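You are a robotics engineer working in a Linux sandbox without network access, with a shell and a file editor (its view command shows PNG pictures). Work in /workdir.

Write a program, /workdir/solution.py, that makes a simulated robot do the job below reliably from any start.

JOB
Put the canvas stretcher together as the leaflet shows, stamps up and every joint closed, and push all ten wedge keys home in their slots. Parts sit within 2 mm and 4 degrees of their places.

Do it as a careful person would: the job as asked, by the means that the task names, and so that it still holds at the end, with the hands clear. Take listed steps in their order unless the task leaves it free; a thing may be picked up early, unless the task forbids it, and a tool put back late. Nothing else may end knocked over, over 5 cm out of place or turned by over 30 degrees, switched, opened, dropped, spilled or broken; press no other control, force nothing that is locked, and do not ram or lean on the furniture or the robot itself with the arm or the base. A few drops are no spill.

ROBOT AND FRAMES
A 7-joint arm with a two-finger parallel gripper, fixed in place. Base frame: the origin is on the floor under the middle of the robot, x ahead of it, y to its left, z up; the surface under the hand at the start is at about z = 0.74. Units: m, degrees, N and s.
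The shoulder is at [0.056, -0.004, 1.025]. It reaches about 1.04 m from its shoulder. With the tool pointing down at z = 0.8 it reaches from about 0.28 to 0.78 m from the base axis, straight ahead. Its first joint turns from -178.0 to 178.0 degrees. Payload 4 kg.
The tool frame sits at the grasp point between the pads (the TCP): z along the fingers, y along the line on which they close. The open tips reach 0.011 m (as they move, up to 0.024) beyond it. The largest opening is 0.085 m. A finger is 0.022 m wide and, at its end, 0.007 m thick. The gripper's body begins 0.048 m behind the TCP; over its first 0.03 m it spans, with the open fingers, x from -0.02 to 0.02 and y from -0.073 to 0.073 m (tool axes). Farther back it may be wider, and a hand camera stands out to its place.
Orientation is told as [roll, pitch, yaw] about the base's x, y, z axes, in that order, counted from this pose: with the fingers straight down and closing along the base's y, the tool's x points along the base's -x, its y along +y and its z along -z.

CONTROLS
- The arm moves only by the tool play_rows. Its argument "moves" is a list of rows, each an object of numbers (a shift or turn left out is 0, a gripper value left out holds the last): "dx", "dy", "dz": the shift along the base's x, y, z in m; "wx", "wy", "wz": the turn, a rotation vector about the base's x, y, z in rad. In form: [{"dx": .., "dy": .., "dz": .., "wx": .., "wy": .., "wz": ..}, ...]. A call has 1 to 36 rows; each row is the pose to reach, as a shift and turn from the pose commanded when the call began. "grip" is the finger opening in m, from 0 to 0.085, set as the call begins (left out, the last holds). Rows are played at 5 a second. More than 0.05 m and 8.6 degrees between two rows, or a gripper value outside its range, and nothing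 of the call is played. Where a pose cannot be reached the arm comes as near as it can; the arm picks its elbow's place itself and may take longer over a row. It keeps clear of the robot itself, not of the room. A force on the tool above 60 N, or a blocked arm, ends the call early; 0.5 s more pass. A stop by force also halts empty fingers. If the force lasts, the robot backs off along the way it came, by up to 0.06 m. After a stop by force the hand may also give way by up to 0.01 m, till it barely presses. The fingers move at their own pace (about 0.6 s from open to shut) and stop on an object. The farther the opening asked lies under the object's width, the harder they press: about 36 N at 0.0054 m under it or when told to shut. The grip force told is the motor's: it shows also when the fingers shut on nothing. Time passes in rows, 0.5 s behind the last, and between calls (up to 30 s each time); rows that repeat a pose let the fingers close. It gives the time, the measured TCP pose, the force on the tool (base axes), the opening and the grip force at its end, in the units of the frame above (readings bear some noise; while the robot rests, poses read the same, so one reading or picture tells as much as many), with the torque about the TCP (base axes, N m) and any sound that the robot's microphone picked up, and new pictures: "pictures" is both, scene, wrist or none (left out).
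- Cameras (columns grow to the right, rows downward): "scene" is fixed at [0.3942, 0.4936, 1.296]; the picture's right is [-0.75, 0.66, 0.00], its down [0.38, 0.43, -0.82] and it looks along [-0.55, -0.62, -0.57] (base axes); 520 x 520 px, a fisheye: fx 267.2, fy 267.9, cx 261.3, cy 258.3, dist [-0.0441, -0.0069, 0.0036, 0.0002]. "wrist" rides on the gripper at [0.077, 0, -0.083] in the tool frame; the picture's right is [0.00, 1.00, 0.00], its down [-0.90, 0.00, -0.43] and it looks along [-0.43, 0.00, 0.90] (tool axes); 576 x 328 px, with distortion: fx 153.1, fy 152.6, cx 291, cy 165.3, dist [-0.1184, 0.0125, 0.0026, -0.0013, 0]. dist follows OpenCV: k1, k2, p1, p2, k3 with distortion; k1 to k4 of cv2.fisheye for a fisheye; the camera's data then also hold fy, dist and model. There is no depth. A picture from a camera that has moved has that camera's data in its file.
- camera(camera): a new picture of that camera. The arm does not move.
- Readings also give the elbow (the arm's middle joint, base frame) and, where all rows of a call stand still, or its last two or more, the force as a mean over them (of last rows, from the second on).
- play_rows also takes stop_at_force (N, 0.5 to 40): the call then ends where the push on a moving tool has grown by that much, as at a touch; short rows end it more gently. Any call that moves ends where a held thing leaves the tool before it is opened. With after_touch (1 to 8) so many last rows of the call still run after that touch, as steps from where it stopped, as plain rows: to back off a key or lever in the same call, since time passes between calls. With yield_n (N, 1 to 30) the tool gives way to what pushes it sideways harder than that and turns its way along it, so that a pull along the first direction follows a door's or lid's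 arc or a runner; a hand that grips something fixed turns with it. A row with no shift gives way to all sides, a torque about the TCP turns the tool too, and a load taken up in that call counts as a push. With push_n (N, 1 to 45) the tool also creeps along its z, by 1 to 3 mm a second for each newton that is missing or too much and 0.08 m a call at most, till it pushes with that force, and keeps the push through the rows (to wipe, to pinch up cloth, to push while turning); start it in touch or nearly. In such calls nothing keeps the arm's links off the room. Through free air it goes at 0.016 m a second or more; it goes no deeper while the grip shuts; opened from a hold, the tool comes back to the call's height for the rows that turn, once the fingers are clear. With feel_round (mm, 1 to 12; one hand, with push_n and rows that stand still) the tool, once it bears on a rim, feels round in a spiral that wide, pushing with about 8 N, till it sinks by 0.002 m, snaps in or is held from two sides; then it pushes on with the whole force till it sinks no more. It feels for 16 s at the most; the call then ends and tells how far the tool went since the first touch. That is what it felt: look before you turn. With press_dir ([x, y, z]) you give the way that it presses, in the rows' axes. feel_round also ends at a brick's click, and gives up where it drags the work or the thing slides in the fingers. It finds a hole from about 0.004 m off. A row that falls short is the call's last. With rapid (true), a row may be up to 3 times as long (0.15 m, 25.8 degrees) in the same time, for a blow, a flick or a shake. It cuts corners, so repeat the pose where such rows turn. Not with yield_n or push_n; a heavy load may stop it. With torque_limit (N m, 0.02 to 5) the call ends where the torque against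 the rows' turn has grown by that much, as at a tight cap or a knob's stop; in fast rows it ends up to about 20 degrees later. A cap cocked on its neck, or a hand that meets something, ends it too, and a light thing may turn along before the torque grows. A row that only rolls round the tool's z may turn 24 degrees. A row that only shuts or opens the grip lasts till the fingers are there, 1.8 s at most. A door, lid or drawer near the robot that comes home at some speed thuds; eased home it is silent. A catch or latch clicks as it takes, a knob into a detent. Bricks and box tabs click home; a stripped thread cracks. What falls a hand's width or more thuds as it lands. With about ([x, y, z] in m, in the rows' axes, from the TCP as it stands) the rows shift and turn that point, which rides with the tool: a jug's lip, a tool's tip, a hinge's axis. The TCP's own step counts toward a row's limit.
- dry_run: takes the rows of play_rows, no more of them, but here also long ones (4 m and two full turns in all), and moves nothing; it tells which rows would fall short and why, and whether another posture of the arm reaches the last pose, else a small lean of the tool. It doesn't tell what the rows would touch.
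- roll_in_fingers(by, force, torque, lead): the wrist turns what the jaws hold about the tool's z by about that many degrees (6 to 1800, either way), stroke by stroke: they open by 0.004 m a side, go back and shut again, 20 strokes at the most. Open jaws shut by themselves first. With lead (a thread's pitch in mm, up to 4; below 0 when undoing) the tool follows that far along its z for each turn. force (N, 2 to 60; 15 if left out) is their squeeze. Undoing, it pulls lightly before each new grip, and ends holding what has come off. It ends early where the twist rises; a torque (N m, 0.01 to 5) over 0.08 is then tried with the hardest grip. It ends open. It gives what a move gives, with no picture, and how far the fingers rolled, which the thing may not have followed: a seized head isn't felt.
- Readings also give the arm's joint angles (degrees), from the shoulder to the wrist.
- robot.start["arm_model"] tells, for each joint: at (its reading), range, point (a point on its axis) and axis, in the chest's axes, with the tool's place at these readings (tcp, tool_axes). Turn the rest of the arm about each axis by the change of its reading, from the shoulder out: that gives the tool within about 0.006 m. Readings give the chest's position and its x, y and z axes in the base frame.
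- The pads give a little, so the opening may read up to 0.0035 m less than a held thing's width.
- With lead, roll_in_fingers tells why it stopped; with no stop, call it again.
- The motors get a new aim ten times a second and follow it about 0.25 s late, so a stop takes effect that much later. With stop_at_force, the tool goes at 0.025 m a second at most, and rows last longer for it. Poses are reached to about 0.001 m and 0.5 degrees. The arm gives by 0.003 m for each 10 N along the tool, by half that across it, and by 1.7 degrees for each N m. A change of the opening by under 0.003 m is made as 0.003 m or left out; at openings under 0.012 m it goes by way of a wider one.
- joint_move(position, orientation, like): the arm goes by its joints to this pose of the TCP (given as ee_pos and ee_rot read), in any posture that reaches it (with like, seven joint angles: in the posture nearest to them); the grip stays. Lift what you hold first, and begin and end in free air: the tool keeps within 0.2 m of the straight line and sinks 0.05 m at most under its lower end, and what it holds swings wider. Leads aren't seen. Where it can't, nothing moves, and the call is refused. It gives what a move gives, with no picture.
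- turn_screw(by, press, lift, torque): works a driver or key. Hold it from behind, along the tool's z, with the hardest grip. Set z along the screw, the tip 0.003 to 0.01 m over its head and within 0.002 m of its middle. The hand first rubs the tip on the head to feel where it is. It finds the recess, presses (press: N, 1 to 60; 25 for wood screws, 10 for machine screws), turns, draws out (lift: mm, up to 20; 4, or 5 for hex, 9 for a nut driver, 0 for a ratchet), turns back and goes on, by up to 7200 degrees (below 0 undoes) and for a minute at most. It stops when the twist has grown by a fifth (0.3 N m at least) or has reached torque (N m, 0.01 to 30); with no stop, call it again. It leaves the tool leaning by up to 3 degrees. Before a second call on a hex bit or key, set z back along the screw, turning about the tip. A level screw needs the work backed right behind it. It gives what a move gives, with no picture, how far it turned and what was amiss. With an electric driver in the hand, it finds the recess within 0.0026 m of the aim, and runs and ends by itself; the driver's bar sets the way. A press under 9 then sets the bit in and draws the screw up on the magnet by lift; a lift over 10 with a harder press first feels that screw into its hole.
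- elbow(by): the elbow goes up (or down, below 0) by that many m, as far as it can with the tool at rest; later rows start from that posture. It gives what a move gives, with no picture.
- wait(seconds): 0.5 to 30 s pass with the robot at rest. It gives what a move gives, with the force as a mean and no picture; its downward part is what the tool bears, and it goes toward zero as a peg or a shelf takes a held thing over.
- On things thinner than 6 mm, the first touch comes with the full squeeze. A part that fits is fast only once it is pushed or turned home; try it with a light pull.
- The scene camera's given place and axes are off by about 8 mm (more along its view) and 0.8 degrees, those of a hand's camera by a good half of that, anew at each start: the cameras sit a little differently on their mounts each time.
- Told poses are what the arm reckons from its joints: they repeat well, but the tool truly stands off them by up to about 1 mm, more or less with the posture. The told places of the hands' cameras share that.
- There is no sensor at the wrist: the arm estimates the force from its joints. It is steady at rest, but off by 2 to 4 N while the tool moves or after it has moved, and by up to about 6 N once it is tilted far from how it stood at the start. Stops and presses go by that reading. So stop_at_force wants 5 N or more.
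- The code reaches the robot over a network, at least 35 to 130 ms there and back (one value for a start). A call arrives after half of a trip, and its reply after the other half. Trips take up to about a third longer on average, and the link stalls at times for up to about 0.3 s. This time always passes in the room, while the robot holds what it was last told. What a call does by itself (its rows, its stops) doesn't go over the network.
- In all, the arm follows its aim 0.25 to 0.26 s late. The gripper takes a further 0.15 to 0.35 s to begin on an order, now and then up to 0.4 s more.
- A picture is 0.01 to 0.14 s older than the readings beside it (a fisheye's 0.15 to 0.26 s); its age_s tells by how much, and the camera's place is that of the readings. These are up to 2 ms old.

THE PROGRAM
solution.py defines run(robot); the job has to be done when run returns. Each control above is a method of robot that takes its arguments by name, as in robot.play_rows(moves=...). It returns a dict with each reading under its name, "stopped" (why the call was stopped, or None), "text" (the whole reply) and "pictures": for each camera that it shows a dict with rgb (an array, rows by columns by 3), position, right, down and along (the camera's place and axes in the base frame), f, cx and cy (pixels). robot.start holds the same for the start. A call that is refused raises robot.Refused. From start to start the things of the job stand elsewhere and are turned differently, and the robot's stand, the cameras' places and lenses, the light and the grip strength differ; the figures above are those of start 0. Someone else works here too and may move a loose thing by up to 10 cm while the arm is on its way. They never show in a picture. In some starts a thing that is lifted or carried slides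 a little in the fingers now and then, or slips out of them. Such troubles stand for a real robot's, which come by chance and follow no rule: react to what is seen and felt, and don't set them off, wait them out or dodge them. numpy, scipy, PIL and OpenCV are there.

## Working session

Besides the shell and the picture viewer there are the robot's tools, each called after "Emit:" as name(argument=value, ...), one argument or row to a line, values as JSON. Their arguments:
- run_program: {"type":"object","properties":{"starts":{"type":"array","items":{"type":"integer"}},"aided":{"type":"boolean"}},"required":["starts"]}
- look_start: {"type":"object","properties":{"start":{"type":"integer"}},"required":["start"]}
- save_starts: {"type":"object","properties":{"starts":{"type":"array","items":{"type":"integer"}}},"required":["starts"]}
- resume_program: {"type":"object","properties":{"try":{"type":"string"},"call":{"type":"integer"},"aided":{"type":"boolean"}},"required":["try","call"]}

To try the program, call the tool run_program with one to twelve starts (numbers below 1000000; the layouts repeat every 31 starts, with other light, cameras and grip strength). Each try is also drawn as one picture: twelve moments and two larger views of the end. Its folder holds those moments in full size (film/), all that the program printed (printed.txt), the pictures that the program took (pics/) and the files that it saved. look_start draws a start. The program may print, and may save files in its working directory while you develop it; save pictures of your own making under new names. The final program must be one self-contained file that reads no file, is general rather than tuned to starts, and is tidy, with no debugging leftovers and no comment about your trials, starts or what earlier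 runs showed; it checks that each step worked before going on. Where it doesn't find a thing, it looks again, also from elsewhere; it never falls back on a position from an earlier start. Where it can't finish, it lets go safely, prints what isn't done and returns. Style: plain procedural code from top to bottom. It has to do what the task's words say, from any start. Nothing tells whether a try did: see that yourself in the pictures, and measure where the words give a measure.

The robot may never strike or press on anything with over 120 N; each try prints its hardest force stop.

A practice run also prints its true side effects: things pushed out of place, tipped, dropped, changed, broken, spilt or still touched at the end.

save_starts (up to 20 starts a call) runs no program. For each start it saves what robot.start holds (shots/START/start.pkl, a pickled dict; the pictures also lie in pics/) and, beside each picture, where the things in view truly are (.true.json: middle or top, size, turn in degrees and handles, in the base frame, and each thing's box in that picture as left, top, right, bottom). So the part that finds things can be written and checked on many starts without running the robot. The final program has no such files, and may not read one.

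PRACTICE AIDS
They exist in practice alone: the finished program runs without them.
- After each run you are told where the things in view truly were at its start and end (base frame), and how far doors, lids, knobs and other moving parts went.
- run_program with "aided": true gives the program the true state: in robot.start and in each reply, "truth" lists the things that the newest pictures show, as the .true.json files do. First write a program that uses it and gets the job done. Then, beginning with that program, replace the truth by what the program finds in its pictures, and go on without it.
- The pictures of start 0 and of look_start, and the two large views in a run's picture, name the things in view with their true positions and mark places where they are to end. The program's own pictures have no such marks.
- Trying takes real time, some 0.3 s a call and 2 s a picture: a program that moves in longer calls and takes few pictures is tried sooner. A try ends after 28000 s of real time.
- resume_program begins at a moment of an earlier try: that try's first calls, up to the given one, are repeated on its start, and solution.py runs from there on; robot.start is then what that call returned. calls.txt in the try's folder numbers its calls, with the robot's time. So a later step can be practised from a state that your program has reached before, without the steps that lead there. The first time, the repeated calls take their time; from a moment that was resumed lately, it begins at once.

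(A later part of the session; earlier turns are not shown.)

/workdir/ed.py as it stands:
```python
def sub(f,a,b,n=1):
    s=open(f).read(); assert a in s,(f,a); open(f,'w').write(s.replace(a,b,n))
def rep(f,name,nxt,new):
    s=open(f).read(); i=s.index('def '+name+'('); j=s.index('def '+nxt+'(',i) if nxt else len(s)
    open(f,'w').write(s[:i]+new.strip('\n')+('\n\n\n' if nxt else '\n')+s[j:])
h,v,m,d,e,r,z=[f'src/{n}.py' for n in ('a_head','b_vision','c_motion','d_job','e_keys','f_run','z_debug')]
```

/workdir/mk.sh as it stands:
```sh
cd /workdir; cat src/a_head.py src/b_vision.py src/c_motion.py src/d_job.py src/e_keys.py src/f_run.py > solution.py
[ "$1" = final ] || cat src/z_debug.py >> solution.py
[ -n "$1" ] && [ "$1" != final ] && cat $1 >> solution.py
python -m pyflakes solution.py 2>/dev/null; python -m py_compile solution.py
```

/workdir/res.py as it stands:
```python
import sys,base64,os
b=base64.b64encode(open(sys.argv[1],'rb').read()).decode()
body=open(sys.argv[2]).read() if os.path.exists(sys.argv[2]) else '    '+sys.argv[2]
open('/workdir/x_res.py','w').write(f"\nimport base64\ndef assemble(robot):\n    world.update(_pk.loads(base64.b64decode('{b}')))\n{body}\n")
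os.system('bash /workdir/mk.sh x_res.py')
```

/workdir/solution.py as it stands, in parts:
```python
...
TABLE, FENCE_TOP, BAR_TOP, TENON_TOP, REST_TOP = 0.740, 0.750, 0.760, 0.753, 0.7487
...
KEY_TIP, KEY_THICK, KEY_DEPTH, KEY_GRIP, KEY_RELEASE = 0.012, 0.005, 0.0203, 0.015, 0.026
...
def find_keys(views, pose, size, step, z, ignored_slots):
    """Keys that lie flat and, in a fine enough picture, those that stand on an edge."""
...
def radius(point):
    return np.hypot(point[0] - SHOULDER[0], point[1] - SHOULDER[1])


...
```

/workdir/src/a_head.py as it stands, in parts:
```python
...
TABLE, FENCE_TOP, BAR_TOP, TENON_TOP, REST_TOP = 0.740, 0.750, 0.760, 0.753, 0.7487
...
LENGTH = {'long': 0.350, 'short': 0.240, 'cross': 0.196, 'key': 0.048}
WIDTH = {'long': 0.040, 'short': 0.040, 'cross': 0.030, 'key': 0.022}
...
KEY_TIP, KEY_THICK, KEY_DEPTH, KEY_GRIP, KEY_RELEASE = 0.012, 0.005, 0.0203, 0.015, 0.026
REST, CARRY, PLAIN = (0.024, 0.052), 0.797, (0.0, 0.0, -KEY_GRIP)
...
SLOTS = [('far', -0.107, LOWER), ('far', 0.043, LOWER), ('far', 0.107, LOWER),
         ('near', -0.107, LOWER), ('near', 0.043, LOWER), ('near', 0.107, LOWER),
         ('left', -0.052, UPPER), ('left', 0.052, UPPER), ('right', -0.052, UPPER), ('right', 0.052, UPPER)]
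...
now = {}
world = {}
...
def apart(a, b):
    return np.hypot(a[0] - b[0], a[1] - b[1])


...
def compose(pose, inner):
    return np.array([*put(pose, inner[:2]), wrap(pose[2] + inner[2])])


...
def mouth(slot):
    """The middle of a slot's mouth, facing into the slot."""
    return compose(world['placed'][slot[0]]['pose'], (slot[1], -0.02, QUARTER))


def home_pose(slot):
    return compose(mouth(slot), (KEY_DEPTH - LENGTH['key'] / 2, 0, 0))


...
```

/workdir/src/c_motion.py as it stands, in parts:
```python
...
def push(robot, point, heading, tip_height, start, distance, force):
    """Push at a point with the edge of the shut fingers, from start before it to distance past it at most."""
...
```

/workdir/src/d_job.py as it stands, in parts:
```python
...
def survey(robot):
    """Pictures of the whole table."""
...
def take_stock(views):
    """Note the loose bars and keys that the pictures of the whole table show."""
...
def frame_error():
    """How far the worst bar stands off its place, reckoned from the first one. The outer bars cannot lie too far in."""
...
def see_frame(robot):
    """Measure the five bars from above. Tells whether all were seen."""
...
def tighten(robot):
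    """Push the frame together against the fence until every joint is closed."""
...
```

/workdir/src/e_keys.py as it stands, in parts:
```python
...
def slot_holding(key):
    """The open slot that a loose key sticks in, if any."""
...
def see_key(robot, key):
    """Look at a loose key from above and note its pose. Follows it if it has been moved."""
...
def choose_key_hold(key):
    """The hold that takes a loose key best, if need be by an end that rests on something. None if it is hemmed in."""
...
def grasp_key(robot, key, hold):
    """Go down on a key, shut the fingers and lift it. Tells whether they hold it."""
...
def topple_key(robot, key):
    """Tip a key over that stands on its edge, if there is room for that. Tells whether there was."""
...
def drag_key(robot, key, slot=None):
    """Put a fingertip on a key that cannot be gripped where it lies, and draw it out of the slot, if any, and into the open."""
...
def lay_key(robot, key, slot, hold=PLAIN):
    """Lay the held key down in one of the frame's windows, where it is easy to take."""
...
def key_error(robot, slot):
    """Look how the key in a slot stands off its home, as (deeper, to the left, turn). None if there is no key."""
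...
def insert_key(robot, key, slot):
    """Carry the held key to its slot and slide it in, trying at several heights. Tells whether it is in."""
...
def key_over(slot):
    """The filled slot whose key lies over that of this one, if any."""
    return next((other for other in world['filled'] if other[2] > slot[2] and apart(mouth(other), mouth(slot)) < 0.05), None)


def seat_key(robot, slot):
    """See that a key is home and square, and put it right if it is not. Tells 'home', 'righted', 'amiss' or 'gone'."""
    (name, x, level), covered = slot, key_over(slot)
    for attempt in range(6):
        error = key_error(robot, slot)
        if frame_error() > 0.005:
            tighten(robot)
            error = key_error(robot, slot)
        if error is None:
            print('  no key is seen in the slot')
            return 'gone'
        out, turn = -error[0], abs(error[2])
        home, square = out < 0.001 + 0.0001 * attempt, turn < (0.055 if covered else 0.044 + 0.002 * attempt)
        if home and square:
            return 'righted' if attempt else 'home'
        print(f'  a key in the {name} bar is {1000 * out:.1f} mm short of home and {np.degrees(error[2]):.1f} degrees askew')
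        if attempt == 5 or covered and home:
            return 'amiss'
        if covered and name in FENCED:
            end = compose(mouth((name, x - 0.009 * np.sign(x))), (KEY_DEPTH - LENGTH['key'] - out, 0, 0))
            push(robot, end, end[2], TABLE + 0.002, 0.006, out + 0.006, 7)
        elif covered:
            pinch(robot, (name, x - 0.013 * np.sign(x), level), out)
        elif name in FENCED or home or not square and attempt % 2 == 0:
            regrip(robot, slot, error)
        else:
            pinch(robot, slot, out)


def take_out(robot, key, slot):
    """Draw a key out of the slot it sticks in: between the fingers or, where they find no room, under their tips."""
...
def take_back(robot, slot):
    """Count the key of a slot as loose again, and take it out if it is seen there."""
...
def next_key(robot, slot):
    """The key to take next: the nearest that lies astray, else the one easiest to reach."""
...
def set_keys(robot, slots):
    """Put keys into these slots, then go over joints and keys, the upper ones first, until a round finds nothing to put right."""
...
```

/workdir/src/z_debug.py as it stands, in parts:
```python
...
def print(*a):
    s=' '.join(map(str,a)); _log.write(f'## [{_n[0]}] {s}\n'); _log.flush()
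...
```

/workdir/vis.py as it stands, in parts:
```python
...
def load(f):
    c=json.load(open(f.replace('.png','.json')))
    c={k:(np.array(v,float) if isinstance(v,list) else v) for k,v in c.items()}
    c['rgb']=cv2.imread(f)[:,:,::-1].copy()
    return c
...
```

```bash
cd /workdir; python - <<'E'
exec(open('ed.py').read())
sub(e,"home, square = out < 0.001 + 0.0001 * attempt, turn < (0.055 if covered else 0.044 + 0.002 * attempt)",
"home = out < (0.0013 if covered else 0.001) + 0.0001 * attempt\n        square = turn < (0.055 if covered else 0.044 + 0.002 * attempt)")
sub(e,"x - 0.009 * np.sign(x)","x - 0.0125 * np.sign(x)")
E
cat > x_body.py <<'E'
    print(set_keys(robot,SLOTS))
    slot=SLOTS[2]; (name,x,level)=slot
    for slot in (SLOTS[2],SLOTS[0]):
        (name,x,level)=slot
        error=key_error(robot,slot); print('before',np.round(error*1000,1)); out=-error[0]
        end = compose(mouth((name, x - 0.0125 * np.sign(x))), (KEY_DEPTH - LENGTH['key'] - out, 0, 0))
        push(robot, end, end[2], TABLE + 0.002, 0.006, out + 0.006, 7)
        print('after',np.round(key_error(robot,slot)*1000,1), np.round(key_error(robot,key_over(slot))*1000,1))
    print('take back 9'); take_back(robot,SLOTS[8]); print(set_keys(robot,SLOTS))
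    print('drag 8'); slot=SLOTS[7]; error=key_error(robot,slot)
    key = {'kind': 'key', 'pose': compose(home_pose(slot), error), 'tried': []}
    world['filled'].remove(slot); world['keys'].append(key); drag_key(robot,key,slot)
    print(set_keys(robot,SLOTS))
E
python res.py w_040_start29.pkl x_body.py; ls runs | tail -8; cat sm.py
```

```text
039_start25
040_start1000
040_start27
040_start28
040_start29
040_start30
041_start1000
042_start29
import sys,glob,re
for d in sorted(glob.glob(f'runs/{sys.argv[1]}*')):
    print('=====',d)
    L=[l[3:].rstrip() for l in open(d+'/log.txt') if l.startswith('##') or l.startswith('  File') or 'Error' in l]
    out=[]
    for l in L:
        if len(sys.argv)<3:
            m=re.search(r'swing (\S+) mm, edges (\S+)',l)
            if m and abs(float(m[1]))<1.0 and float(m[2])>0.6: continue
            m=re.search(r'high the key is (\S+) mm in',l)
            if m and (2.3<float(m[1])<6 or float(m[1])>11.5): continue
            m=re.search(r'key (\S+) mm short of home, \S+ mm aside, (\S+) deg',l)
            if m and float(m[1])<1.0 and abs(float(m[2]))<2.5: continue
            m=re.search(r'in the hand: (\S+) and \S+ mm, (\S+) degrees off, edges (\S+)',l)
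            if m and abs(float(m[1]))<2.5 and abs(float(m[2]))<3 and float(m[3])>0.7: continue
            m=re.search(r'key at .*0.7487\] shape (\S+) edges (\S+)',l)
            if m and float(m[1])>0.7 and float(m[2])>0.7: continue
            m=re.search(r'bar at .* edges (\S+) stamp (\S+)',l)
            if m and float(m[1])>0.7 and abs(float(m[2]))>0.3: continue
            m=re.search(r'check \[ *\S+ +(\S+) .*\] (\S+) \d+',l)
            if m and abs(float(m[1]))<2 and float(m[2])>0.55: continue
            if re.search(r'\]   far \[',l) or re.search(r'pinched to 6[78]',l): continue
        l=re.sub(r' +',' ',l).replace(' mm short of home,','s').replace(' mm aside,','a').replace(' degrees','').replace('mm high the key is','h').replace('; the commanded pose is now the measured one','').replace(' mm short of its place','s').replace('the worst bar is ','').replace(' mm from its place','')
        out.append(l[:150])
    print(' | '.join(out))
```

Emit:
resume_program(
  try="040_start29",
  call=806,
  aided=true,
)

```text
start 29: the program ran to its end; ended at 2080 s after 641 calls; force stops 0; side effects: none; picture: runs/043_start29/film.png
truly, at the start (base frame, m): short stretcher bar middle [0.456, -0.281, 0.75], turned -118.0 degrees; short stretcher bar middle [0.183, -0.813, 0.75], turned -47.0 degrees; crossbar middle [0.461, -0.107, 0.75], turned -127.0 degrees; long stretcher bar middle [0.311, -0.585, 0.75], turned 130.0 degrees; wedge key middle [0.639, -0.045, 0.751], turned 112.0 degrees; wedge key middle [0.092, -0.532, 0.751], turned -44.0 degrees; wedge key middle [0.658, -0.093, 0.751], turned 112.0 degrees; wedge key middle [0.13, -0.568, 0.751], turned -44.0 degrees; wedge key middle [0.678, -0.141, 0.751], turned 112.0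 degrees; wedge key middle [0.167, -0.604, 0.751], turned -44.0 degrees; wedge key middle [0.697, -0.189, 0.751], turned 112.0 degrees; wedge key middle [0.205, -0.64, 0.751], turned -44.0 degrees; wedge key middle [0.242, -0.676, 0.751], turned -44.0 degrees; long stretcher bar middle [0.53, -0.417, 0.75], turned -135.0 degrees
truly, at the end (base frame, m): short stretcher bar middle [0.347, -0.459, 0.75], turned 134.0 degrees; short stretcher bar middle [0.566, -0.239, 0.75], turned -46.0 degrees; crossbar middle [0.457, -0.349, 0.75], turned 134.0 degrees; long stretcher bar middle [0.387, -0.278, 0.75], turned 45.0 degrees; wedge key middle [0.434, -0.479, 0.746], turned -136.0 degrees; wedge key middle [0.582, -0.326, 0.746], turned -130.0 degrees; wedge key middle [0.329, -0.371, 0.746], turned 45.0 degrees; wedge key middle [0.478, -0.433, 0.746], turned -134.0 degrees; wedge key middle [0.481, -0.221, 0.746], turned 42.0 degrees; wedge key middle [0.434, -0.265, 0.746], turned 45.0 degrees; wedge key middle [0.586, -0.293, 0.753], turned -46.0 degrees; wedge key middle [0.513, -0.219, 0.753], turned -46.0 degrees; wedge key middle [0.329, -0.405, 0.753], turned 135.0 degrees; wedge key middle [0.401, -0.479, 0.753], turned 135.0 degrees; long stretcher bar middle [0.527, -0.421, 0.75], turned -135.0 degrees; leaflet middle [0.728, -0.477, 0.873], turned -132.0 degrees
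## [640] not done: a key would not go into the left bar; 5 of 5 bars are joined and 9 of 10 keys are in
```

```bash
cd /workdir; python sm.py 043 all | cut -c1-4000; sed -n 1,3p runs/043_start29/log.txt | cut -c1-300
```

```text
===== runs/043_start29
[8] a key in the right bar is 10.8 mm short of home and -18.9 askew | [16] a key in the right bar is 10.9 mm short of home and -17.9 askew | [30] a key in the right bar is 7.4 mm short of home and -7.6 askew | [41] a key in the right bar is 6.8 mm short of home and -8.4 askew | [66] a key in the near bar is 1.1 mm short of home and -1.0 askew | [112] frame: 0.5 | [142] True | [145] before [-0.2 0.1 -1.9] | [157] after [ -0. 0.1 -17.7] [0.1 0.5 5.7] | [160] before [-0.1 0.2 3.6] | [172] after [-0.2 0.1 35.8] [ 0.2 0.4 -4.9] | [172] take back 9 | [176] taking the key out again | [188] key 9 | [254] True | [254] drag 8 | [260] drawing the key into the open | [262] key 8 | [266] taking the key out again | [276] drawing the key into the open | [309] the arm has fallen short | [312] the arm has fallen short | [314] the arm has fallen short | [317] the arm has fallen short | [340] taking the key out again | [352] drawing the key into the open | [358] taking the key out again | [368] drawing the key into the open | [376] drawing the key into the open | [402] frame: 0.6 | [431] the arm has fallen short | [434] the arm has fallen short | [436] the arm has fallen short | [439] the arm has fallen short | [545] the key is not between the fingers | [555] the key is not between the fingers | [565] the key is not between the fingers | [569] taking the key out again | [581] drawing the key into the open | [589] taking the key out again | [600] drawing the key into the open | [608] taking the key out again | [620] drawing the key into the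 open | [628] taking the key out again | [638] drawing the key into the open | [640] not done: a key would not go into the left bar; 5 of 5 bars are joined and 9 of 10 keys are in
1 1147.9 shift<rise<look_at<see_frame d=[0.0, 0.0, 2.2] [0.3732, -0.423, 0.8148] [-0.1, 0.1, 140.8] F[0.1, 2.2, -0.2] op0.0 [-50, 43, 4, 87, -4, 49, 18]  
   T s[0.351, -0.456, 0.75]135/0 s[0.57, -0.237, 0.75]-45/0 c[0.46, -0.347, 0.75]135/0 l[0.39, -0.276, 0.75]45/0 w[0.439, -0.476, 0.746]-135/2 w[0.59, -0.325, 0.746]-135/2 w[0.331, -0.368, 0.746]45/2 w[0.484, -0.431, 0.746]-134/2 w[0.483, -0.217, 0.746]44/2 w[0.438, -0.263, 0.746]45/2 w[0.59, -0.29,
2 1149.8 travel<look_at<see_frame<set_keys d=[22.5, 128.2, 132.2] [0.3959, -0.2943, 0.9473] [0.4, 0.1, 140.8] F[-1.1, 0.9, 0.5] op0.0 [-37, 23, 5, 95, -2, 60, 4]  
```

View /workdir/runs/043_start29/film.png

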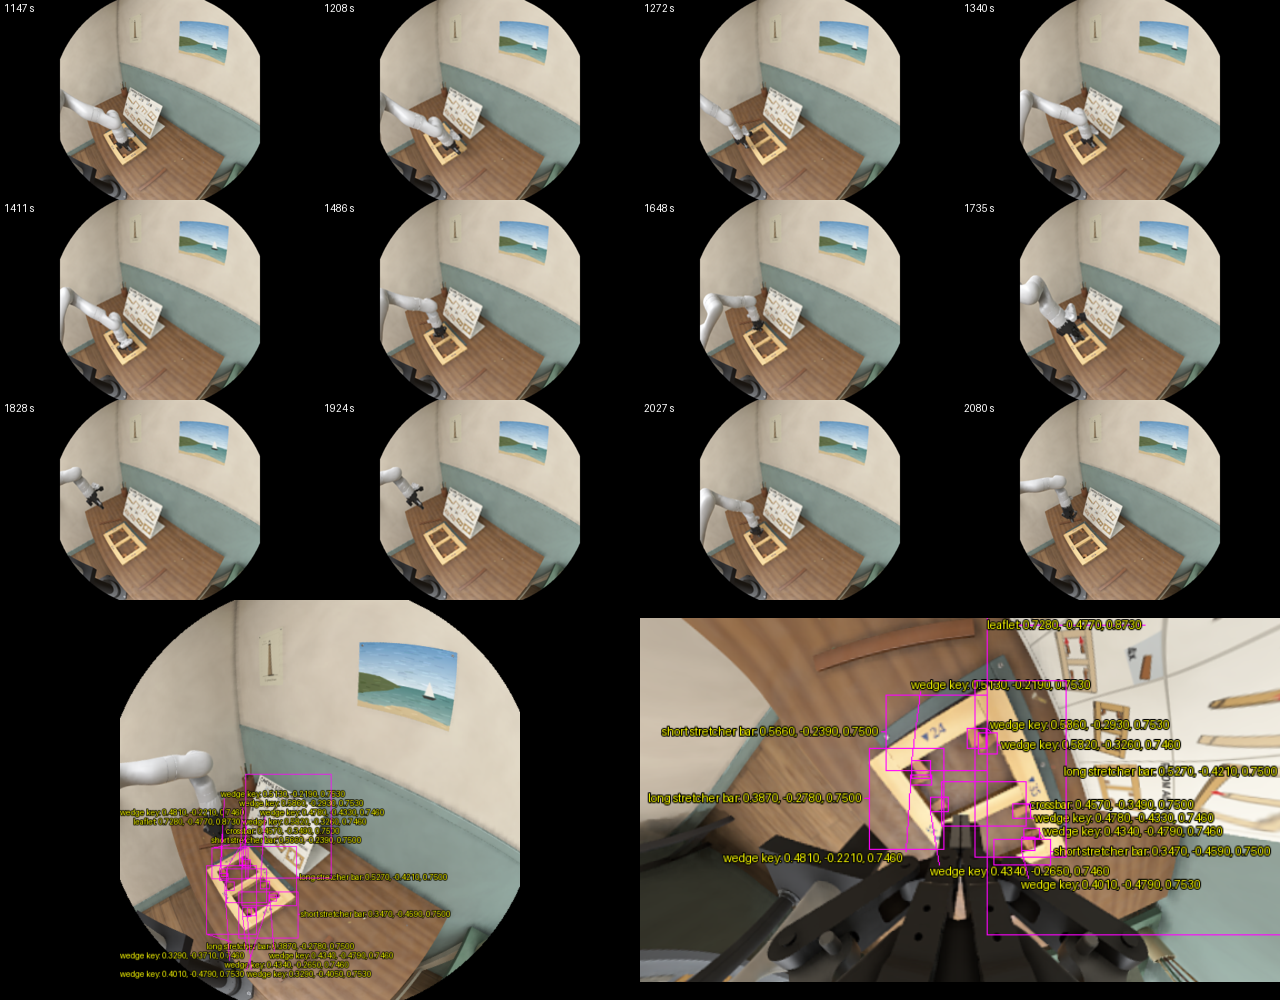

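```bash
cd /workdir; grep -v '^   T' runs/043_start29/log.txt | awk '($1>=254 && $1<=279) || /^## \[2[5-7]/' | cut -c1-230; grep -A1 -E '^(254|259|260|261|262|272|276|278) ' runs/043_start29/log.txt | grep '^   T' | grep -oE 'w\[0\.5[78][0-9]*, -0\.[23][0-9]*, 0\.7[0-9]*\][-0-9/]*' | tr '\n' ' '
```

```text
254 PIC picture<look_at<key_error<seat_key<check_key
## [254] True
## [254] drag 8
255 1472.1 shift<rise<look_at<key_error d=[0.0, 0.0, 3.2] [0.525, -0.2703, 0.8154] [0.1, 0.1, 140.8] F[-0.4, 1.9, 0.3] op0.0264 [-24, 44, 9, 85, -8, 50, -2]  
256 1475.4 travel<look_at<key_error<assemble d=[11.9, -85.0, -3.4] [0.5373, -0.3554, 0.8116] [0.0, -0.2, -129.3] F[1.5, 2.3, 0.1] op0.0264 [-43, 52, -13, 70, 13, 58, 78]  
257 PIC picture<look_at<key_error<assemble<run
258 1476.7 travel<drag_key<assemble<run d=[45.6, 58.5, 7.2] [0.582, -0.2965, 0.8184] [-0.1, -0.1, -135.9] F[-0.3, 2.8, 1.9] op0.0 [-35, 52, -12, 68, 11, 60, 66]  
259 1479.3 shift<feel<drag_key<assemble d=[-0.0, -0.0, -52.0] [0.5819, -0.2967, 0.7792] [-0.1, 0.1, -135.7] F[0.5, 1.7, 1.7] op0.0 [-35, 55, -11, 70, 11, 55, 66] stopped in row 7: the force on the tool changed by as much a 
260 1481.1 shift<draw<drag_key<assemble d=[-18.5, -18.6, -0.0] [0.5664, -0.3148, 0.7777] [0.2, 0.5, -135.6] F[1.5, 4.0, 5.3] op0.0 [-38, 54, -12, 71, 11, 54, 68]  
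## [260]   drawing the key into the open
261 1483.6 shift<draw<draw_clear<drag_key d=[-43.5, 11.6, 0.0] [0.5207, -0.3041, 0.7642] [0.0, 0.1, -135.7] F[0.3, 0.4, 1.5] op0.0 [-40, 51, -11, 83, 12, 46, 68]  
262 1484.6 shift<draw_clear<drag_key<assemble d=[0.0, 0.0, 60.0] [0.52, -0.3039, 0.824] [0.0, 0.1, -135.7] F[0.9, 1.8, 1.6] op0.0 [-40, 46, -12, 81, 11, 54, 69]  
## [262] key 8
263 1485.6 travel<look_at<see_key<set_key d=[-42.2, -52.6, -7.0] [0.4782, -0.3551, 0.8161] [-0.1, 0.1, -130.1] F[-0.2, 2.0, 1.0] op0.0 [-48, 46, -14, 81, 13, 53, 80]  
264 PIC picture<look_at<see_key<set_key<g
265 1487.1 travel<look_at<see_key<set_key d=[44.2, 24.4, 0.9] [0.5224, -0.3319, 0.8174] [-0.1, 0.0, -144.3] F[-0.7, 2.3, -0.2] op0.0 [-41, 48, -10, 76, 9, 55, 64]  
266 PIC picture<look_at<see_key<set_key<g
## [266]   taking the key out again
267 1488.3 travel<grip_in_slot<take_out<set_key d=[40.1, 34.7, -12.4] [0.5626, -0.2972, 0.8055] [0.2, -0.4, -134.8] F[-0.9, 1.7, -0.8] op0.026 [-36, 51, -12, 73, 11, 56, 67]  
268 1489.1 shift<move<settle<grip_in_slot d=[-0.1, 0.0, -10.9] [0.563, -0.297, 0.7945] [0.2, 0.4, -134.8] F[1.3, 1.7, 0.9] op0.026 [-37, 52, -12, 74, 11, 54, 68]  
269 1490.8 shift<feel<grip_in_slot<take_out d=[-0.5, -0.2, -21.9] [0.5628, -0.2978, 0.7783] [0.2, 0.5, -134.8] F[-1.4, 3.0, 3.2] op0.026 [-37, 53, -12, 74, 11, 52, 67] stopped in row 3: the force on the tool changed by as much a 
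270 1491.6 shift<grip_in_slot<take_out<set_key d=[0.0, 0.0, 1.0] [0.5616, -0.2976, 0.7787] [0.2, 0.4, -134.8] F[-0.3, 1.8, 0.2] op0.026 [-37, 53, -12, 75, 11, 52, 68]  
271 1493.0 grip<let_go<grip_in_slot<take_out d=[0.0, 0.0, 0.0] [0.5622, -0.2975, 0.7793] [0.2, 0.4, -134.8] F[-0.3, 2.0, 0.0] op0.026 [-37, 53, -12, 75, 11, 52, 67]  
272 1494.2 shift<let_go<grip_in_slot<take_out d=[-0.2, -0.1, 30.0] [0.5617, -0.2975, 0.8088] [0.2, 0.5, -134.8] F[0.0, 2.1, -1.8] op0.026 [-37, 50, -12, 74, 11, 56, 68]  
273 1495.0 shift<rise<let_go<grip_in_slot d=[0.0, 0.0, 6.2] [0.5616, -0.2973, 0.815] [0.2, 0.5, -134.8] F[-0.7, 2.8, 0.3] op0.026 [-37, 50, -12, 73, 11, 56, 68]  
274 1496.4 travel<drag_key<take_out<set_key d=[9.2, -2.5, 3.8] [0.5721, -0.3001, 0.8188] [-0.3, -0.1, -165.1] F[-0.8, 2.0, 2.0] op0.0 [-33, 51, -5, 70, 4, 59, 42]  
275 1499.0 shift<feel<drag_key<take_out d=[-0.0, -0.0, -52.0] [0.5709, -0.3002, 0.7787] [-0.3, -0.1, -164.9] F[0.7, 2.6, 0.5] op0.0 [-33, 54, -4, 72, 4, 54, 42] stopped in row 7: the force on the tool changed by as much a 
276 1500.2 shift<draw<drag_key<take_out d=[-10.2, -10.3, -0.0] [0.5643, -0.3093, 0.7775] [-0.2, 0.5, -164.8] F[2.4, 2.9, 6.2] op0.0 [-34, 53, -5, 73, 4, 53, 44]  
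## [276]   drawing the key into the open
277 1502.8 shift<draw<draw_clear<drag_key d=[-43.5, 11.6, 0.0] [0.5173, -0.2989, 0.765] [-0.3, -0.1, -164.9] F[0.5, 0.5, 1.7] op0.0 [-36, 50, -5, 84, 5, 46, 44]  
278 1503.8 shift<draw_clear<drag_key<take_out d=[0.0, 0.0, 60.0] [0.5172, -0.2991, 0.8257] [-0.3, -0.1, -164.9] F[0.3, 1.6, 1.3] op0.0 [-36, 45, -5, 82, 4, 53, 44]  
279 1504.8 travel<look_at<see_key<set_key d=[-63.3, -24.3, -8.7] [0.4539, -0.3232, 0.8173] [0.2, 0.2, -159.2] F[0.7, 3.5, 1.3] op0.0 [-44, 41, -7, 91, 6, 47, 54]  
w[0.588, -0.326, 0.746]-133/2 w[0.589, -0.292, 0.753]-46/4 w[0.588, -0.326, 0.746]-133/2 w[0.588, -0.291, 0.753]-45/2 w[0.588, -0.326, 0.746]-133/2 w[0.588, -0.291, 0.753]-45/2 w[0.588, -0.326, 0.746]-133/2 w[0.589, -0.291, 0.753]-45/2 w[0.587, -0.326, 0.746]-133/2 w[0.588, -0.292, 0.753]-45/4 w[0.587, -0.326, 0.746]-133/2 w[0.588, -0.292, 0.753]-45/2 
```

```bash
cd /workdir; python - <<'E'
exec(open('ed.py').read())
rep(e,'set_key','set_keys','''
def work_on_key(robot, key, slot):
    """Take the next step that brings a loose key into its slot. Tells whether it is in."""
    seen = see_key(robot, key)
    maybe_in = slot_holding(key) == slot if seen else apart(key['pose'], mouth(slot)) < 0.1
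    if maybe_in and seat_key(robot, slot) != 'gone':
        return True
    if not seen:
        world['vain'].append(key['pose'])
        see_frame(robot)
        take_stock(survey(robot))
    elif slot_holding(key):
        take_out(robot, key, slot_holding(key))
    elif not (key['upright'] and topple_key(robot, key)):
        hold = choose_key_hold(key)
        if hold is None:
            drag_key(robot, key)
            see_frame(robot)
        elif not grasp_key(robot, key, hold):
            key['tried'].append(hold[0])
        elif hold != PLAIN or key['leaning'] or abs(now['opening'] - WIDTH['key']) > 0.003:
            lay_key(robot, key, slot, hold)
        else:
            return insert_key(robot, key, slot) and seat_key(robot, slot) != 'gone'
    return False


def set_key(robot, slot):
    for _ in range(16):
        if frame_error() > 0.005:
            tighten(robot)
        key = next_key(robot, slot)
        if work_on_key(robot, key, slot):
            world['keys'] = [other for other in world['keys'] if other is not key]
            world['filled'].append(slot)
            return
    raise RuntimeError(f'a key would not go into the {slot[0]} bar')
''')
E
grep -n "def survey" -A32 src/d_job.py; grep -v '^   T' runs/043_start29/log.txt | awk '($1>=305 && $1<=320)' | cut -c1-200
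```

```text
20:def survey(robot):
21-    """Pictures of the whole table."""
22-    rise(robot, 0.9)
23-    ahead = world['bench'][2] + QUARTER
24-    views = [high_view(robot, ahead + np.radians(side), 0.32, 0.0) for side in (-60, -20, 20, 60)]
25-    views += [high_view(robot, ahead + np.radians(side), 0.53, 0.33) for side in (50, 17, -17, -50)]
26-    return views + [look_at(robot, on_bench((0.175, -0.125, 0)), 0.3, [ahead])] if world['filled'] else views
27-
28-
29-def take_stock(views):
30-    """Note the loose bars and keys that the pictures of the whole table show."""
31-    middle, size = on_bench((np.mean(TABLE_X), np.mean(TABLE_Y), 0)), (1.45, 0.75)
32-    placed = list(world['placed'].values())
33-    bars = [bar for bar in find_bars(views, middle, size)
34-            if all(part_distance(p, spine(bar['kind'], bar['pose'])).min() > 0 for p in placed)]
35-    world['bars'] = []
36-    for kind, count in (('long', 2), ('short', 2), ('cross', 1)):
37-        count -= sum(p['kind'] == kind for p in placed)
38-        world['bars'] += [dict(bar, mishaps=0) for bar in bars if bar['kind'] == kind][:count]
39-    keys = [key for key in find_keys(views, middle, size, 0.002, REST_TOP + KEY_THICK, world['filled']) if key['score'] > 0.4]
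40-    keys.sort(key=lambda key: times_in_vain(key) - key['score'])
41-    world['keys'] = keys[:len(SLOTS) - len(world['filled'])]
42-    return len(world['bars']) + len(placed) == len(PLACES) and len(world['keys']) + len(world['filled']) == len(SLOTS)
43-
44-
45-def calibrate(robot, far_views):
46-    """Find the hand camera's true place by looking at the bars from several places and sides."""
47-    centre = on_bench((0.175, -0.15, 0))
48-    for bar in sorted(world['bars'], key=lambda b: apart(b['pose'], centre)):
49-        ahead = azimuth(bar['pose'])
50-        views = [look_at(robot, bar['pose'] + aside * unit(ahead + np.radians(turn) + QUARTER), height, [ahead + np.radians(turn)])
51-                 for turn, height, aside in ((-125, 0.16, 0.05), (-75, 0.26, -0.05), (-25, 0.16, 0.06),
52-                                             (25, 0.26, -0.06), (75, 0.16, 0.05), (125, 0.22, -0.05))]
305 1536.2 straighten<high_view<survey<set_key<g d=[0, 0, 0] [0.0121, -0.5282, 1.0704] [0.1, 18.8, 85.1] F[0.5, 0.7, -0.3] op0.0 [-87, 16, 11, 85, -4, 59, 4]  
306 PIC picture<high_view<survey<set_key<g
307 1540.0 travel<look_at<survey<set_key d=[383.6, 233.4, -93.4] [0.396, -0.2944, 0.9767] [-0.1, 0.0, 140.8] F[0.3, 2.1, 0.5] op0.0 [-49, 22, -11, 91, 4, 66, -2]  
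308 PIC picture<look_at<survey<set_key<g
309 1549.3 travel<look_at<see_key<set_key d=[635.0, 71.1, -147.1] [0.9553, -0.1492, 0.8297] [0.0, 34.6, 167.2] F[1.0, 1.5, 0.5] op0.0 [-9, 84, -14, 3, 17, 58, -5]  
310 1550.9 shift<rise<recover<look_at d=[0.0, 0.0, 70.3] [0.9539, -0.149, 0.8641] [0.0, 35.0, 167.2] F[1.3, 1.2, -0.9] op0.0 [-8, 82, -10, 1, 12, 61, -4]  
311 1555.7 straighten<recover<look_at<see_key<set_key d=[0, 0, 0] [0.4726, -0.0685, 1.0] [0.1, 0.2, 170.5] F[1.5, 0.6, 2.2] op0.0 [-15, 17, -7, 94, 2, 68, -2]  
312 1560.0 travel<look_at<see_key<set_key d=[558.4, -154.8, -170.4] [0.9541, -0.1485, 0.8297] [0.0, 34.3, 167.3] F[0.4, 1.2, -0.8] op0.0 [-8, 84, -2, 2, 5, 58, -4]  
313 PIC picture<look_at<see_key<set_key<g
314 1562.1 travel<look_at<see_key<set_key d=[-0.1, -57.1, 115.4] [0.9527, -0.1572, 0.8482] [0.1, 34.6, 167.3] F[3.0, 1.7, 0.5] op0.0 [-9, 82, -1, 2, 3, 60, -3]  
315 1564.9 shift<rise<recover<look_at d=[0.0, 0.0, 51.8] [0.9505, -0.157, 0.8824] [0.1, 35.1, 167.3] F[0.3, 2.5, 0.2] op0.0 [-9, 80, 5, 2, -2, 62, -3]  
316 1569.7 straighten<recover<look_at<see_key<set_key d=[0, 0, 0] [0.4712, -0.0729, 1.0002] [-0.1, 0.2, 169.9] F[0.7, 3.2, 1.5] op0.0 [-8, 17, 3, 94, -1, 68, 1]  
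317 1574.3 travel<look_at<see_key<set_key d=[482.8, -132.7, -55.1] [0.9296, -0.1815, 0.9445] [0.0, 34.4, 167.1] F[1.1, 1.8, -0.4] op0.0 [-11, 74, 3, 3, -2, 67, -1]  
318 PIC picture<look_at<see_key<set_key<g
319 1579.6 travel<look_at<see_frame<set_key d=[-533.9, -113.3, 2.5] [0.3959, -0.2946, 0.9476] [0.2, 0.0, 141.1] F[1.6, 2.0, 0.3] op0.0 [-32, 24, 13, 95, -5, 61, 7]  
320 PIC picture<look_at<see_frame<set_key<g
```

```bash
cd /workdir; python - <<'E'
import glob,json,numpy as np
r=[]
for f in glob.glob('shots/*/pics/*scene*.true.json'):
    t=json.load(open(f)); t=t if isinstance(t,list) else t.get('things',t)
    r+=[np.hypot(x.get('centre',x.get('middle'))[0]-0.058,x.get('centre',x.get('middle'))[1]) for x in t if x['name'].startswith('wedge')]
print(len(r),max(r),min(r))
exec(open('ed.py').read())
sub(d,"""    keys = [key for key in find_keys(views, middle, size, 0.002, REST_TOP + KEY_THICK, world['filled']) if key['score'] > 0.4]
""","""    keys = [key for key in find_keys(views, middle, size, 0.002, REST_TOP + KEY_THICK, world['filled'])
            if key['score'] > 0.4 and radius(key['pose']) < 0.95]
""")
E
bash mk.sh final; awk 'length>140' solution.py | wc -l; cat > unused.py <<'E'
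import ast,re
s=open('solution.py').read(); t=ast.parse(s)
names=[n.name for n in t.body if isinstance(n,ast.FunctionDef)]+[x.id for n in t.body if isinstance(n,ast.Assign) for tt in n.targets for x in ast.walk(tt) if isinstance(x,ast.Name)]
print('unused',[n for n in names if len(re.findall(r'\b'+n+r'\b',s))<2], 'dups',{n for n in names if names.count(n)>1})
import builtins
g=set(names)|set(dir(builtins))|{'cv2','np','map_coordinates','least_squares','Rotation'}
for f in t.body:
    if isinstance(f,ast.FunctionDef):
        st={x.id for x in ast.walk(f) if isinstance(x,ast.Name) and isinstance(x.ctx,ast.Store)}|{x.arg for x in ast.walk(f) if isinstance(x,ast.arg)}|{x.name for x in ast.walk(f) if isinstance(x,(ast.FunctionDef,ast.ExceptHandler))}
        ld={x.id for x in ast.walk(f) if isinstance(x,ast.Name) and isinstance(x.ctx,ast.Load)}
        if ld-st-g: print('undefined',f.name,ld-st-g)
        u={x.id for x in ast.walk(f) if isinstance(x,ast.Name) and isinstance(x.ctx,ast.Store)}-ld-{'_'}
        if u: print('unused local',f.name,u)
E
python unused.py; cp solution.py final_v4.py; cp -r src src_bak9
```

```text
153 0.8011753865415487 0.3593800217040452
0
unused [] dups set()
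```

Emit:
run_program(
  starts=[1501,2003,2505,3007,3510],
)

```text
start 1501: the program ran to its end; ended at 981 s after 700 calls; force stops 0; side effects: none; picture: runs/044_start1501/film.png
truly, at the start (base frame, m): short stretcher bar middle [0.519, -0.065, 0.75], turned -26.0 degrees; short stretcher bar middle [0.298, -0.334, 0.75], turned 25.0 degrees; crossbar middle [0.678, 0.103, 0.75], turned 119.0 degrees; long stretcher bar middle [0.256, -0.554, 0.75], turned -47.0 degrees; wedge key middle [0.602, 0.053, 0.751], turned 121.0 degrees; wedge key middle [-0.002, -0.446, 0.751], turned -52.0 degrees; wedge key middle [0.629, 0.008, 0.751], turned 121.0 degrees; wedge key middle [0.029, -0.487, 0.751], turned -52.0 degrees; wedge key middle [0.656, -0.036, 0.751], turned 121.0 degrees; wedge key middle [0.061, -0.528, 0.751], turned -52.0 degrees; wedge key middle [0.683, -0.081, 0.751], turned 121.0 degrees; wedge key middle [0.093, -0.57, 0.751], turned -52.0 degrees; wedge key middle [0.125, -0.611, 0.751], turned -52.0 degrees; long stretcher bar middle [0.46, -0.346, 0.75], turned -135.0 degrees; leaflet middle [0.616, -0.453, 0.873], turned -126.0 degrees
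truly, at the end (base frame, m): short stretcher bar middle [0.499, -0.166, 0.75], turned -45.0 degrees; short stretcher bar middle [0.28, -0.386, 0.75], turned 135.0 degrees; crossbar middle [0.39, -0.276, 0.75], turned 135.0 degrees; long stretcher bar middle [0.319, -0.205, 0.75], turned 45.0 degrees; wedge key middle [0.26, -0.298, 0.746], turned 45.0 degrees; wedge key middle [0.519, -0.254, 0.746], turned -135.0 degrees; wedge key middle [0.412, -0.146, 0.746], turned 46.0 degrees; wedge key middle [0.413, -0.36, 0.746], turned -135.0 degrees; wedge key middle [0.446, -0.146, 0.753], turned -45.0 degrees; wedge key middle [0.368, -0.405, 0.746], turned -135.0 degrees; wedge key middle [0.333, -0.406, 0.753], turned 135.0 degrees; wedge key middle [0.366, -0.192, 0.746], turned 44.0 degrees; wedge key middle [0.259, -0.332, 0.753], turned 135.0 degrees; wedge key middle [0.519, -0.219, 0.753], turned -45.0 degrees; long stretcher bar middle [0.46, -0.346, 0.75], turned -135.0 degrees; leaflet middle [0.616, -0.453, 0.873], turned -126.0 degrees
first long bar: in the corner
left bar: -0.7 mm short of its place
right bar: -0.3 mm short of its place
middle bar: -0.5 mm short of its place
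  stopped: stopped in row 9: the held thing left the tool; the commanded pose is now the measured one
  the bar has slipped out
second long bar: 0.4 mm short of its place
frame: the worst bar is 0.6 mm from its place
key 1
key 2
key 3
key 4
  a key in the near bar is 2.2 mm short of home and 1.8 degrees askew
key 5
key 6
frame: the worst bar is 0.6 mm from its place
key 7
key 8
  stopped: stopped in row 4: the held thing left the tool; the commanded pose is now the measured one
  the key has slipped out
key 9
key 10
done: the frame is closed and all ten keys are home

start 2003: the program ran to its end; ended at 1286 s after 927 calls; force stops 0; side effects: none; picture: runs/044_start2003/film.png
truly, at the start (base frame, m): short stretcher bar middle [0.356, -0.347, 0.75], turned 127.0 degrees; short stretcher bar middle [0.273, -0.448, 0.75], turned -57.0 degrees; crossbar middle [0.524, 0.002, 0.75], turned 49.0 degrees; long stretcher bar middle [0.195, -0.59, 0.75], turned 116.0 degrees; wedge key middle [0.557, -0.059, 0.751], turned 158.0 degrees; wedge key middle [0.605, -0.078, 0.751], turned 158.0 degrees; wedge key middle [0.653, -0.097, 0.751], turned 158.0 degrees; wedge key middle [0.702, -0.116, 0.751], turned 158.0 degrees; wedge key middle [0.16, -0.764, 0.751], turned -26.0 degrees; wedge key middle [0.75, -0.135, 0.751], turned 158.0 degrees; wedge key middle [0.206, -0.787, 0.751], turned -26.0 degrees; long stretcher bar middle [0.547, -0.233, 0.75], turned 129.0 degrees; key rest middle [0.654, -0.095, 0.744], turned -112.0 degrees
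truly, at the end (base frame, m): short stretcher bar middle [0.28, -0.527, 0.75], turned 135.0 degrees; short stretcher bar middle [0.499, -0.307, 0.75], turned -45.0 degrees; crossbar middle [0.39, -0.417, 0.75], turned -45.0 degrees; long stretcher bar middle [0.319, -0.346, 0.75], turned 45.0 degrees; wedge key middle [0.519, -0.395, 0.746], turned -136.0 degrees; wedge key middle [0.366, -0.333, 0.746], turned 45.0 degrees; wedge key middle [0.413, -0.501, 0.746], turned -135.0 degrees; wedge key middle [0.446, -0.287, 0.753], turned -45.0 degrees; wedge key middle [0.368, -0.547, 0.746], turned -135.0 degrees; wedge key middle [0.519, -0.361, 0.753], turned -44.0 degrees; wedge key middle [0.261, -0.439, 0.746], turned 45.0 degrees; wedge key middle [0.334, -0.546, 0.753], turned 136.0 degrees; wedge key middle [0.412, -0.288, 0.746], turned 46.0 degrees; wedge key middle [0.26, -0.473, 0.753], turned 134.0 degrees; long stretcher bar middle [0.46, -0.488, 0.75], turned -135.0 degrees; leaflet middle [0.643, -0.589, 0.873], turned -139.0 degrees
laying a short bar aside
laying a short bar aside
first long bar: in the corner
left bar: -1.5 mm short of its place
laying a long bar aside
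  stopped: stopped in row 3: the held thing left the tool; the commanded pose is now the measured one
  the bar has slipped out
  stopped: stopped in row 1: the held thing left the tool; the commanded pose is now the measured one
laying a long bar aside
right bar: -0.2 mm short of its place
middle bar: -1.1 mm short of its place
second long bar: -0.7 mm short of its place
frame: the worst bar is 0.5 mm from its place
key 1
key 2
key 3
key 4
  a key in the near bar is 2.8 mm short of home and 1.4 degrees askew
key 5
  the key does not go in
frame: the worst bar is 0.4 mm from its place
key 6
key 7
key 8
  the key has slipped out
key 9
key 10
frame: the worst bar is 0.6 mm from its place
  a key in the far bar is -0.5 mm short of home and -3.7 degrees askew
  taking the key out again
key 8
done: the frame is closed and all ten keys are home

start 2505: the program ran to its end; ended at 1159 s after 818 calls; force stops 0; side effects: none; picture: runs/044_start2505/film.png
truly, at the start (base frame, m): short stretcher bar middle [0.36, -0.138, 0.75], turned -179.0 degrees; short stretcher bar middle [0.153, -0.353, 0.75], turned 61.0 degrees; crossbar middle [0.296, -0.265, 0.75], turned -43.0 degrees; long stretcher bar middle [0.184, -0.501, 0.75], turned 53.0 degrees; wedge key middle [0.557, -0.076, 0.751], turned 166.0 degrees; wedge key middle [-0.061, -0.558, 0.751], turned -53.0 degrees; wedge key middle [0.607, -0.088, 0.751], turned 166.0 degrees; wedge key middle [-0.03, -0.599, 0.751], turned -53.0 degrees; wedge key middle [0.658, -0.101, 0.751], turned 166.0 degrees; wedge key middle [0.002, -0.641, 0.751], turned -53.0 degrees; wedge key middle [0.708, -0.114, 0.751], turned 166.0 degrees; wedge key middle [0.033, -0.683, 0.751], turned -53.0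 degrees; wedge key middle [0.759, -0.127, 0.751], turned 166.0 degrees; wedge key middle [0.064, -0.725, 0.751], turned -53.0 degrees; long stretcher bar middle [0.354, -0.452, 0.75], turned -135.0 degrees; key rest middle [0.0, -0.643, 0.744], turned -143.0 degrees
truly, at the end (base frame, m): short stretcher bar middle [0.393, -0.272, 0.75], turned -45.0 degrees; short stretcher bar middle [0.174, -0.491, 0.75], turned 135.0 degrees; crossbar middle [0.283, -0.382, 0.75], turned -45.0 degrees; long stretcher bar middle [0.213, -0.311, 0.75], turned 45.0 degrees; wedge key middle [0.413, -0.36, 0.746], turned -134.0 degrees; wedge key middle [0.262, -0.511, 0.746], turned -135.0 degrees; wedge key middle [0.307, -0.466, 0.746], turned -134.0 degrees; wedge key middle [0.154, -0.404, 0.746], turned 45.0 degrees; wedge key middle [0.261, -0.298, 0.746], turned 45.0 degrees; wedge key middle [0.306, -0.253, 0.746], turned 45.0 degrees; wedge key middle [0.34, -0.252, 0.753], turned -44.0 degrees; wedge key middle [0.413, -0.326, 0.753], turned -45.0 degrees; wedge key middle [0.228, -0.511, 0.753], turned 136.0 degrees; wedge key middle [0.154, -0.438, 0.753], turned 135.0 degrees; long stretcher bar middle [0.354, -0.452, 0.75], turned -135.0 degrees; leaflet middle [0.476, -0.621, 0.873], turned -142.0 degrees
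first long bar: in the corner
laying a cross bar aside
left bar: -1.5 mm short of its place
laying a long bar aside
right bar: 0.5 mm short of its place
middle bar: -0.5 mm short of its place
second long bar: 0.5 mm short of its place
frame: the worst bar is 1.0 mm from its place
key 1
key 2
key 3
key 4
frame: the worst bar is 0.9 mm from its place
  a key in the near bar is 4.2 mm short of home and 0.6 degrees askew
key 5
key 6
frame: the worst bar is 0.7 mm from its place
key 7
key 8
key 9
key 10
  the key does not go in
frame: the worst bar is 1.0 mm from its place
  a key in the right bar is 2.8 mm short of home and -1.7 degrees askew
frame: the worst bar is 0.9 mm from its place
done: the frame is closed and all ten keys are home

start 3007: the program ran to its end; ended at 1039 s after 745 calls; force stops 0; side effects: none; picture: runs/044_start3007/film.png
truly, at the start (base frame, m): short stretcher bar middle [0.429, -0.307, 0.75], turned 89.0 degrees; short stretcher bar middle [0.154, -0.519, 0.75], turned -49.0 degrees; crossbar middle [0.826, -0.296, 0.75], turned -82.0 degrees; long stretcher bar middle [0.289, -0.559, 0.75], turned 135.0 degrees; wedge key middle [0.554, 0.003, 0.751], turned 162.0 degrees; wedge key middle [0.011, -0.538, 0.751], turned -35.0 degrees; wedge key middle [0.603, -0.013, 0.751], turned 162.0 degrees; wedge key middle [0.054, -0.567, 0.751], turned -35.0 degrees; wedge key middle [0.653, -0.03, 0.751], turned 162.0 degrees; wedge key middle [0.096, -0.597, 0.751], turned -35.0 degrees; wedge key middle [0.702, -0.046, 0.751], turned 162.0 degrees; wedge key middle [0.139, -0.627, 0.751], turned -35.0 degrees; wedge key middle [0.752, -0.062, 0.751], turned 162.0 degrees; wedge key middle [0.181, -0.657,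 0.751], turned -35.0 degrees; long stretcher bar middle [0.53, -0.417, 0.75], turned -135.0 degrees
truly, at the end (base frame, m): short stretcher bar middle [0.57, -0.237, 0.75], turned -45.0 degrees; short stretcher bar middle [0.351, -0.456, 0.75], turned 135.0 degrees; crossbar middle [0.46, -0.346, 0.75], turned -45.0 degrees; long stretcher bar middle [0.39, -0.276, 0.75], turned 45.0 degrees; wedge key middle [0.59, -0.325, 0.746], turned -135.0 degrees; wedge key middle [0.484, -0.431, 0.746], turned -135.0 degrees; wedge key middle [0.439, -0.476, 0.746], turned -136.0 degrees; wedge key middle [0.331, -0.368, 0.746], turned 45.0 degrees; wedge key middle [0.437, -0.262, 0.746], turned 45.0 degrees; wedge key middle [0.482, -0.217, 0.746], turned 45.0 degrees; wedge key middle [0.59, -0.29, 0.753], turned -46.0 degrees; wedge key middle [0.517, -0.217, 0.753], turned -45.0 degrees; wedge key middle [0.331, -0.403, 0.753], turned 135.0 degrees; wedge key middle [0.405, -0.475, 0.753], turned 135.0 degrees; long stretcher bar middle [0.531, -0.417, 0.75], turned -135.0 degrees; key rest middle [0.654, -0.027, 0.744], turned -108.0 degrees
laying a short bar aside
first long bar: in the corner
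left bar: -0.8 mm short of its place
right bar: -0.4 mm short of its place
laying a cross bar aside
middle bar: -1.2 mm short of its place
second long bar: -1.2 mm short of its place
frame: the worst bar is 0.4 mm from its place
key 1
key 2
key 3
key 4
  a key in the near bar is 1.0 mm short of home and 0.3 degrees askew
key 5
key 6
frame: the worst bar is 0.6 mm from its place
key 7
key 8
key 9
key 10
  a key in the right bar is 1.2 mm short of home and -1.0 degrees askew
frame: the worst bar is 0.9 mm from its place
done: the frame is closed and all ten keys are home

start 3510: the program ran to its end; ended at 1069 s after 765 calls; force stops 0; side effects: none; picture: runs/044_start3510/film.png
truly, at the start (base frame, m): short stretcher bar middle [0.318, -0.363, 0.75], turned -92.0 degrees; short stretcher bar middle [0.116, -0.595, 0.75], turned -46.0 degrees; crossbar middle [0.439, -0.12, 0.75], turned 26.0 degrees; long stretcher bar middle [0.197, -0.574, 0.75], turned 132.0 degrees; wedge key middle [0.574, -0.16, 0.751], turned 148.0 degrees; wedge key middle [0.012, -0.59, 0.751], turned -70.0 degrees; wedge key middle [0.618, -0.188, 0.751], turned 148.0 degrees; wedge key middle [0.029, -0.639, 0.751], turned -70.0 degrees; wedge key middle [0.662, -0.216, 0.751], turned 148.0 degrees; wedge key middle [0.047, -0.688, 0.751], turned -70.0 degrees; wedge key middle [0.706, -0.243, 0.751], turned 148.0 degrees; wedge key middle [0.065, -0.737, 0.751], turned -70.0 degrees; wedge key middle [0.083, -0.785, 0.751], turned -70.0 degrees; long stretcher bar middle [0.436, -0.49, 0.75], turned 44.0 degrees
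truly, at the end (base frame, m): short stretcher bar middle [0.499, -0.308, 0.75], turned -45.0 degrees; short stretcher bar middle [0.28, -0.527, 0.75], turned 135.0 degrees; crossbar middle [0.39, -0.417, 0.75], turned -45.0 degrees; long stretcher bar middle [0.319, -0.347, 0.75], turned 45.0 degrees; wedge key middle [0.519, -0.395, 0.746], turned -134.0 degrees; wedge key middle [0.368, -0.546, 0.746], turned -135.0 degrees; wedge key middle [0.413, -0.502, 0.746], turned -135.0 degrees; wedge key middle [0.26, -0.439, 0.746], turned 45.0 degrees; wedge key middle [0.367, -0.333, 0.746], turned 45.0 degrees; wedge key middle [0.412, -0.288, 0.746], turned 45.0 degrees; wedge key middle [0.446, -0.288, 0.753], turned -45.0 degrees; wedge key middle [0.519, -0.361, 0.753], turned -46.0 degrees; wedge key middle [0.334, -0.546, 0.753], turned 136.0 degrees; wedge key middle [0.26, -0.473, 0.753], turned 135.0 degrees; long stretcher bar middle [0.46, -0.488, 0.75], turned -135.0 degrees; key rest middle [0.664, -0.214, 0.744], turned -122.0 degrees
first long bar: in the corner
right bar: -0.5 mm short of its place
laying a cross bar aside
left bar: -0.2 mm short of its place
middle bar: -1.0 mm short of its place
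second long bar: -0.8 mm short of its place
frame: the worst bar is 0.7 mm from its place
key 1
key 2
key 3
key 4
  a key in the near bar is 1.5 mm short of home and 0.3 degrees askew
key 5
key 6
frame: the worst bar is 0.5 mm from its place
key 7
key 8
key 9
key 10
  a key in the right bar is 2.3 mm short of home and -2.3 degrees askew
frame: the worst bar is 0.7 mm from its place
done: the frame is closed and all ten keys are home
```

```bash
cd /workdir; cmp solution.py final_v4.py && echo same; ls runs/044_start2003 runs/044_start2003/film; grep -rl "truly" runs/044_start2003 2>/dev/null | head
```

```text
same
runs/044_start2003:
calls.txt
film
film.png
pics
printed.txt
solution.py

runs/044_start2003/film:
00_0s.png
01_51s.png
02_97s.png
03_161s.png
04_223s.png
05_318s.png
06_444s.png
07_615s.png
08_800s.png
09_986s.png
10_1152s.png
11_1286s.png
```

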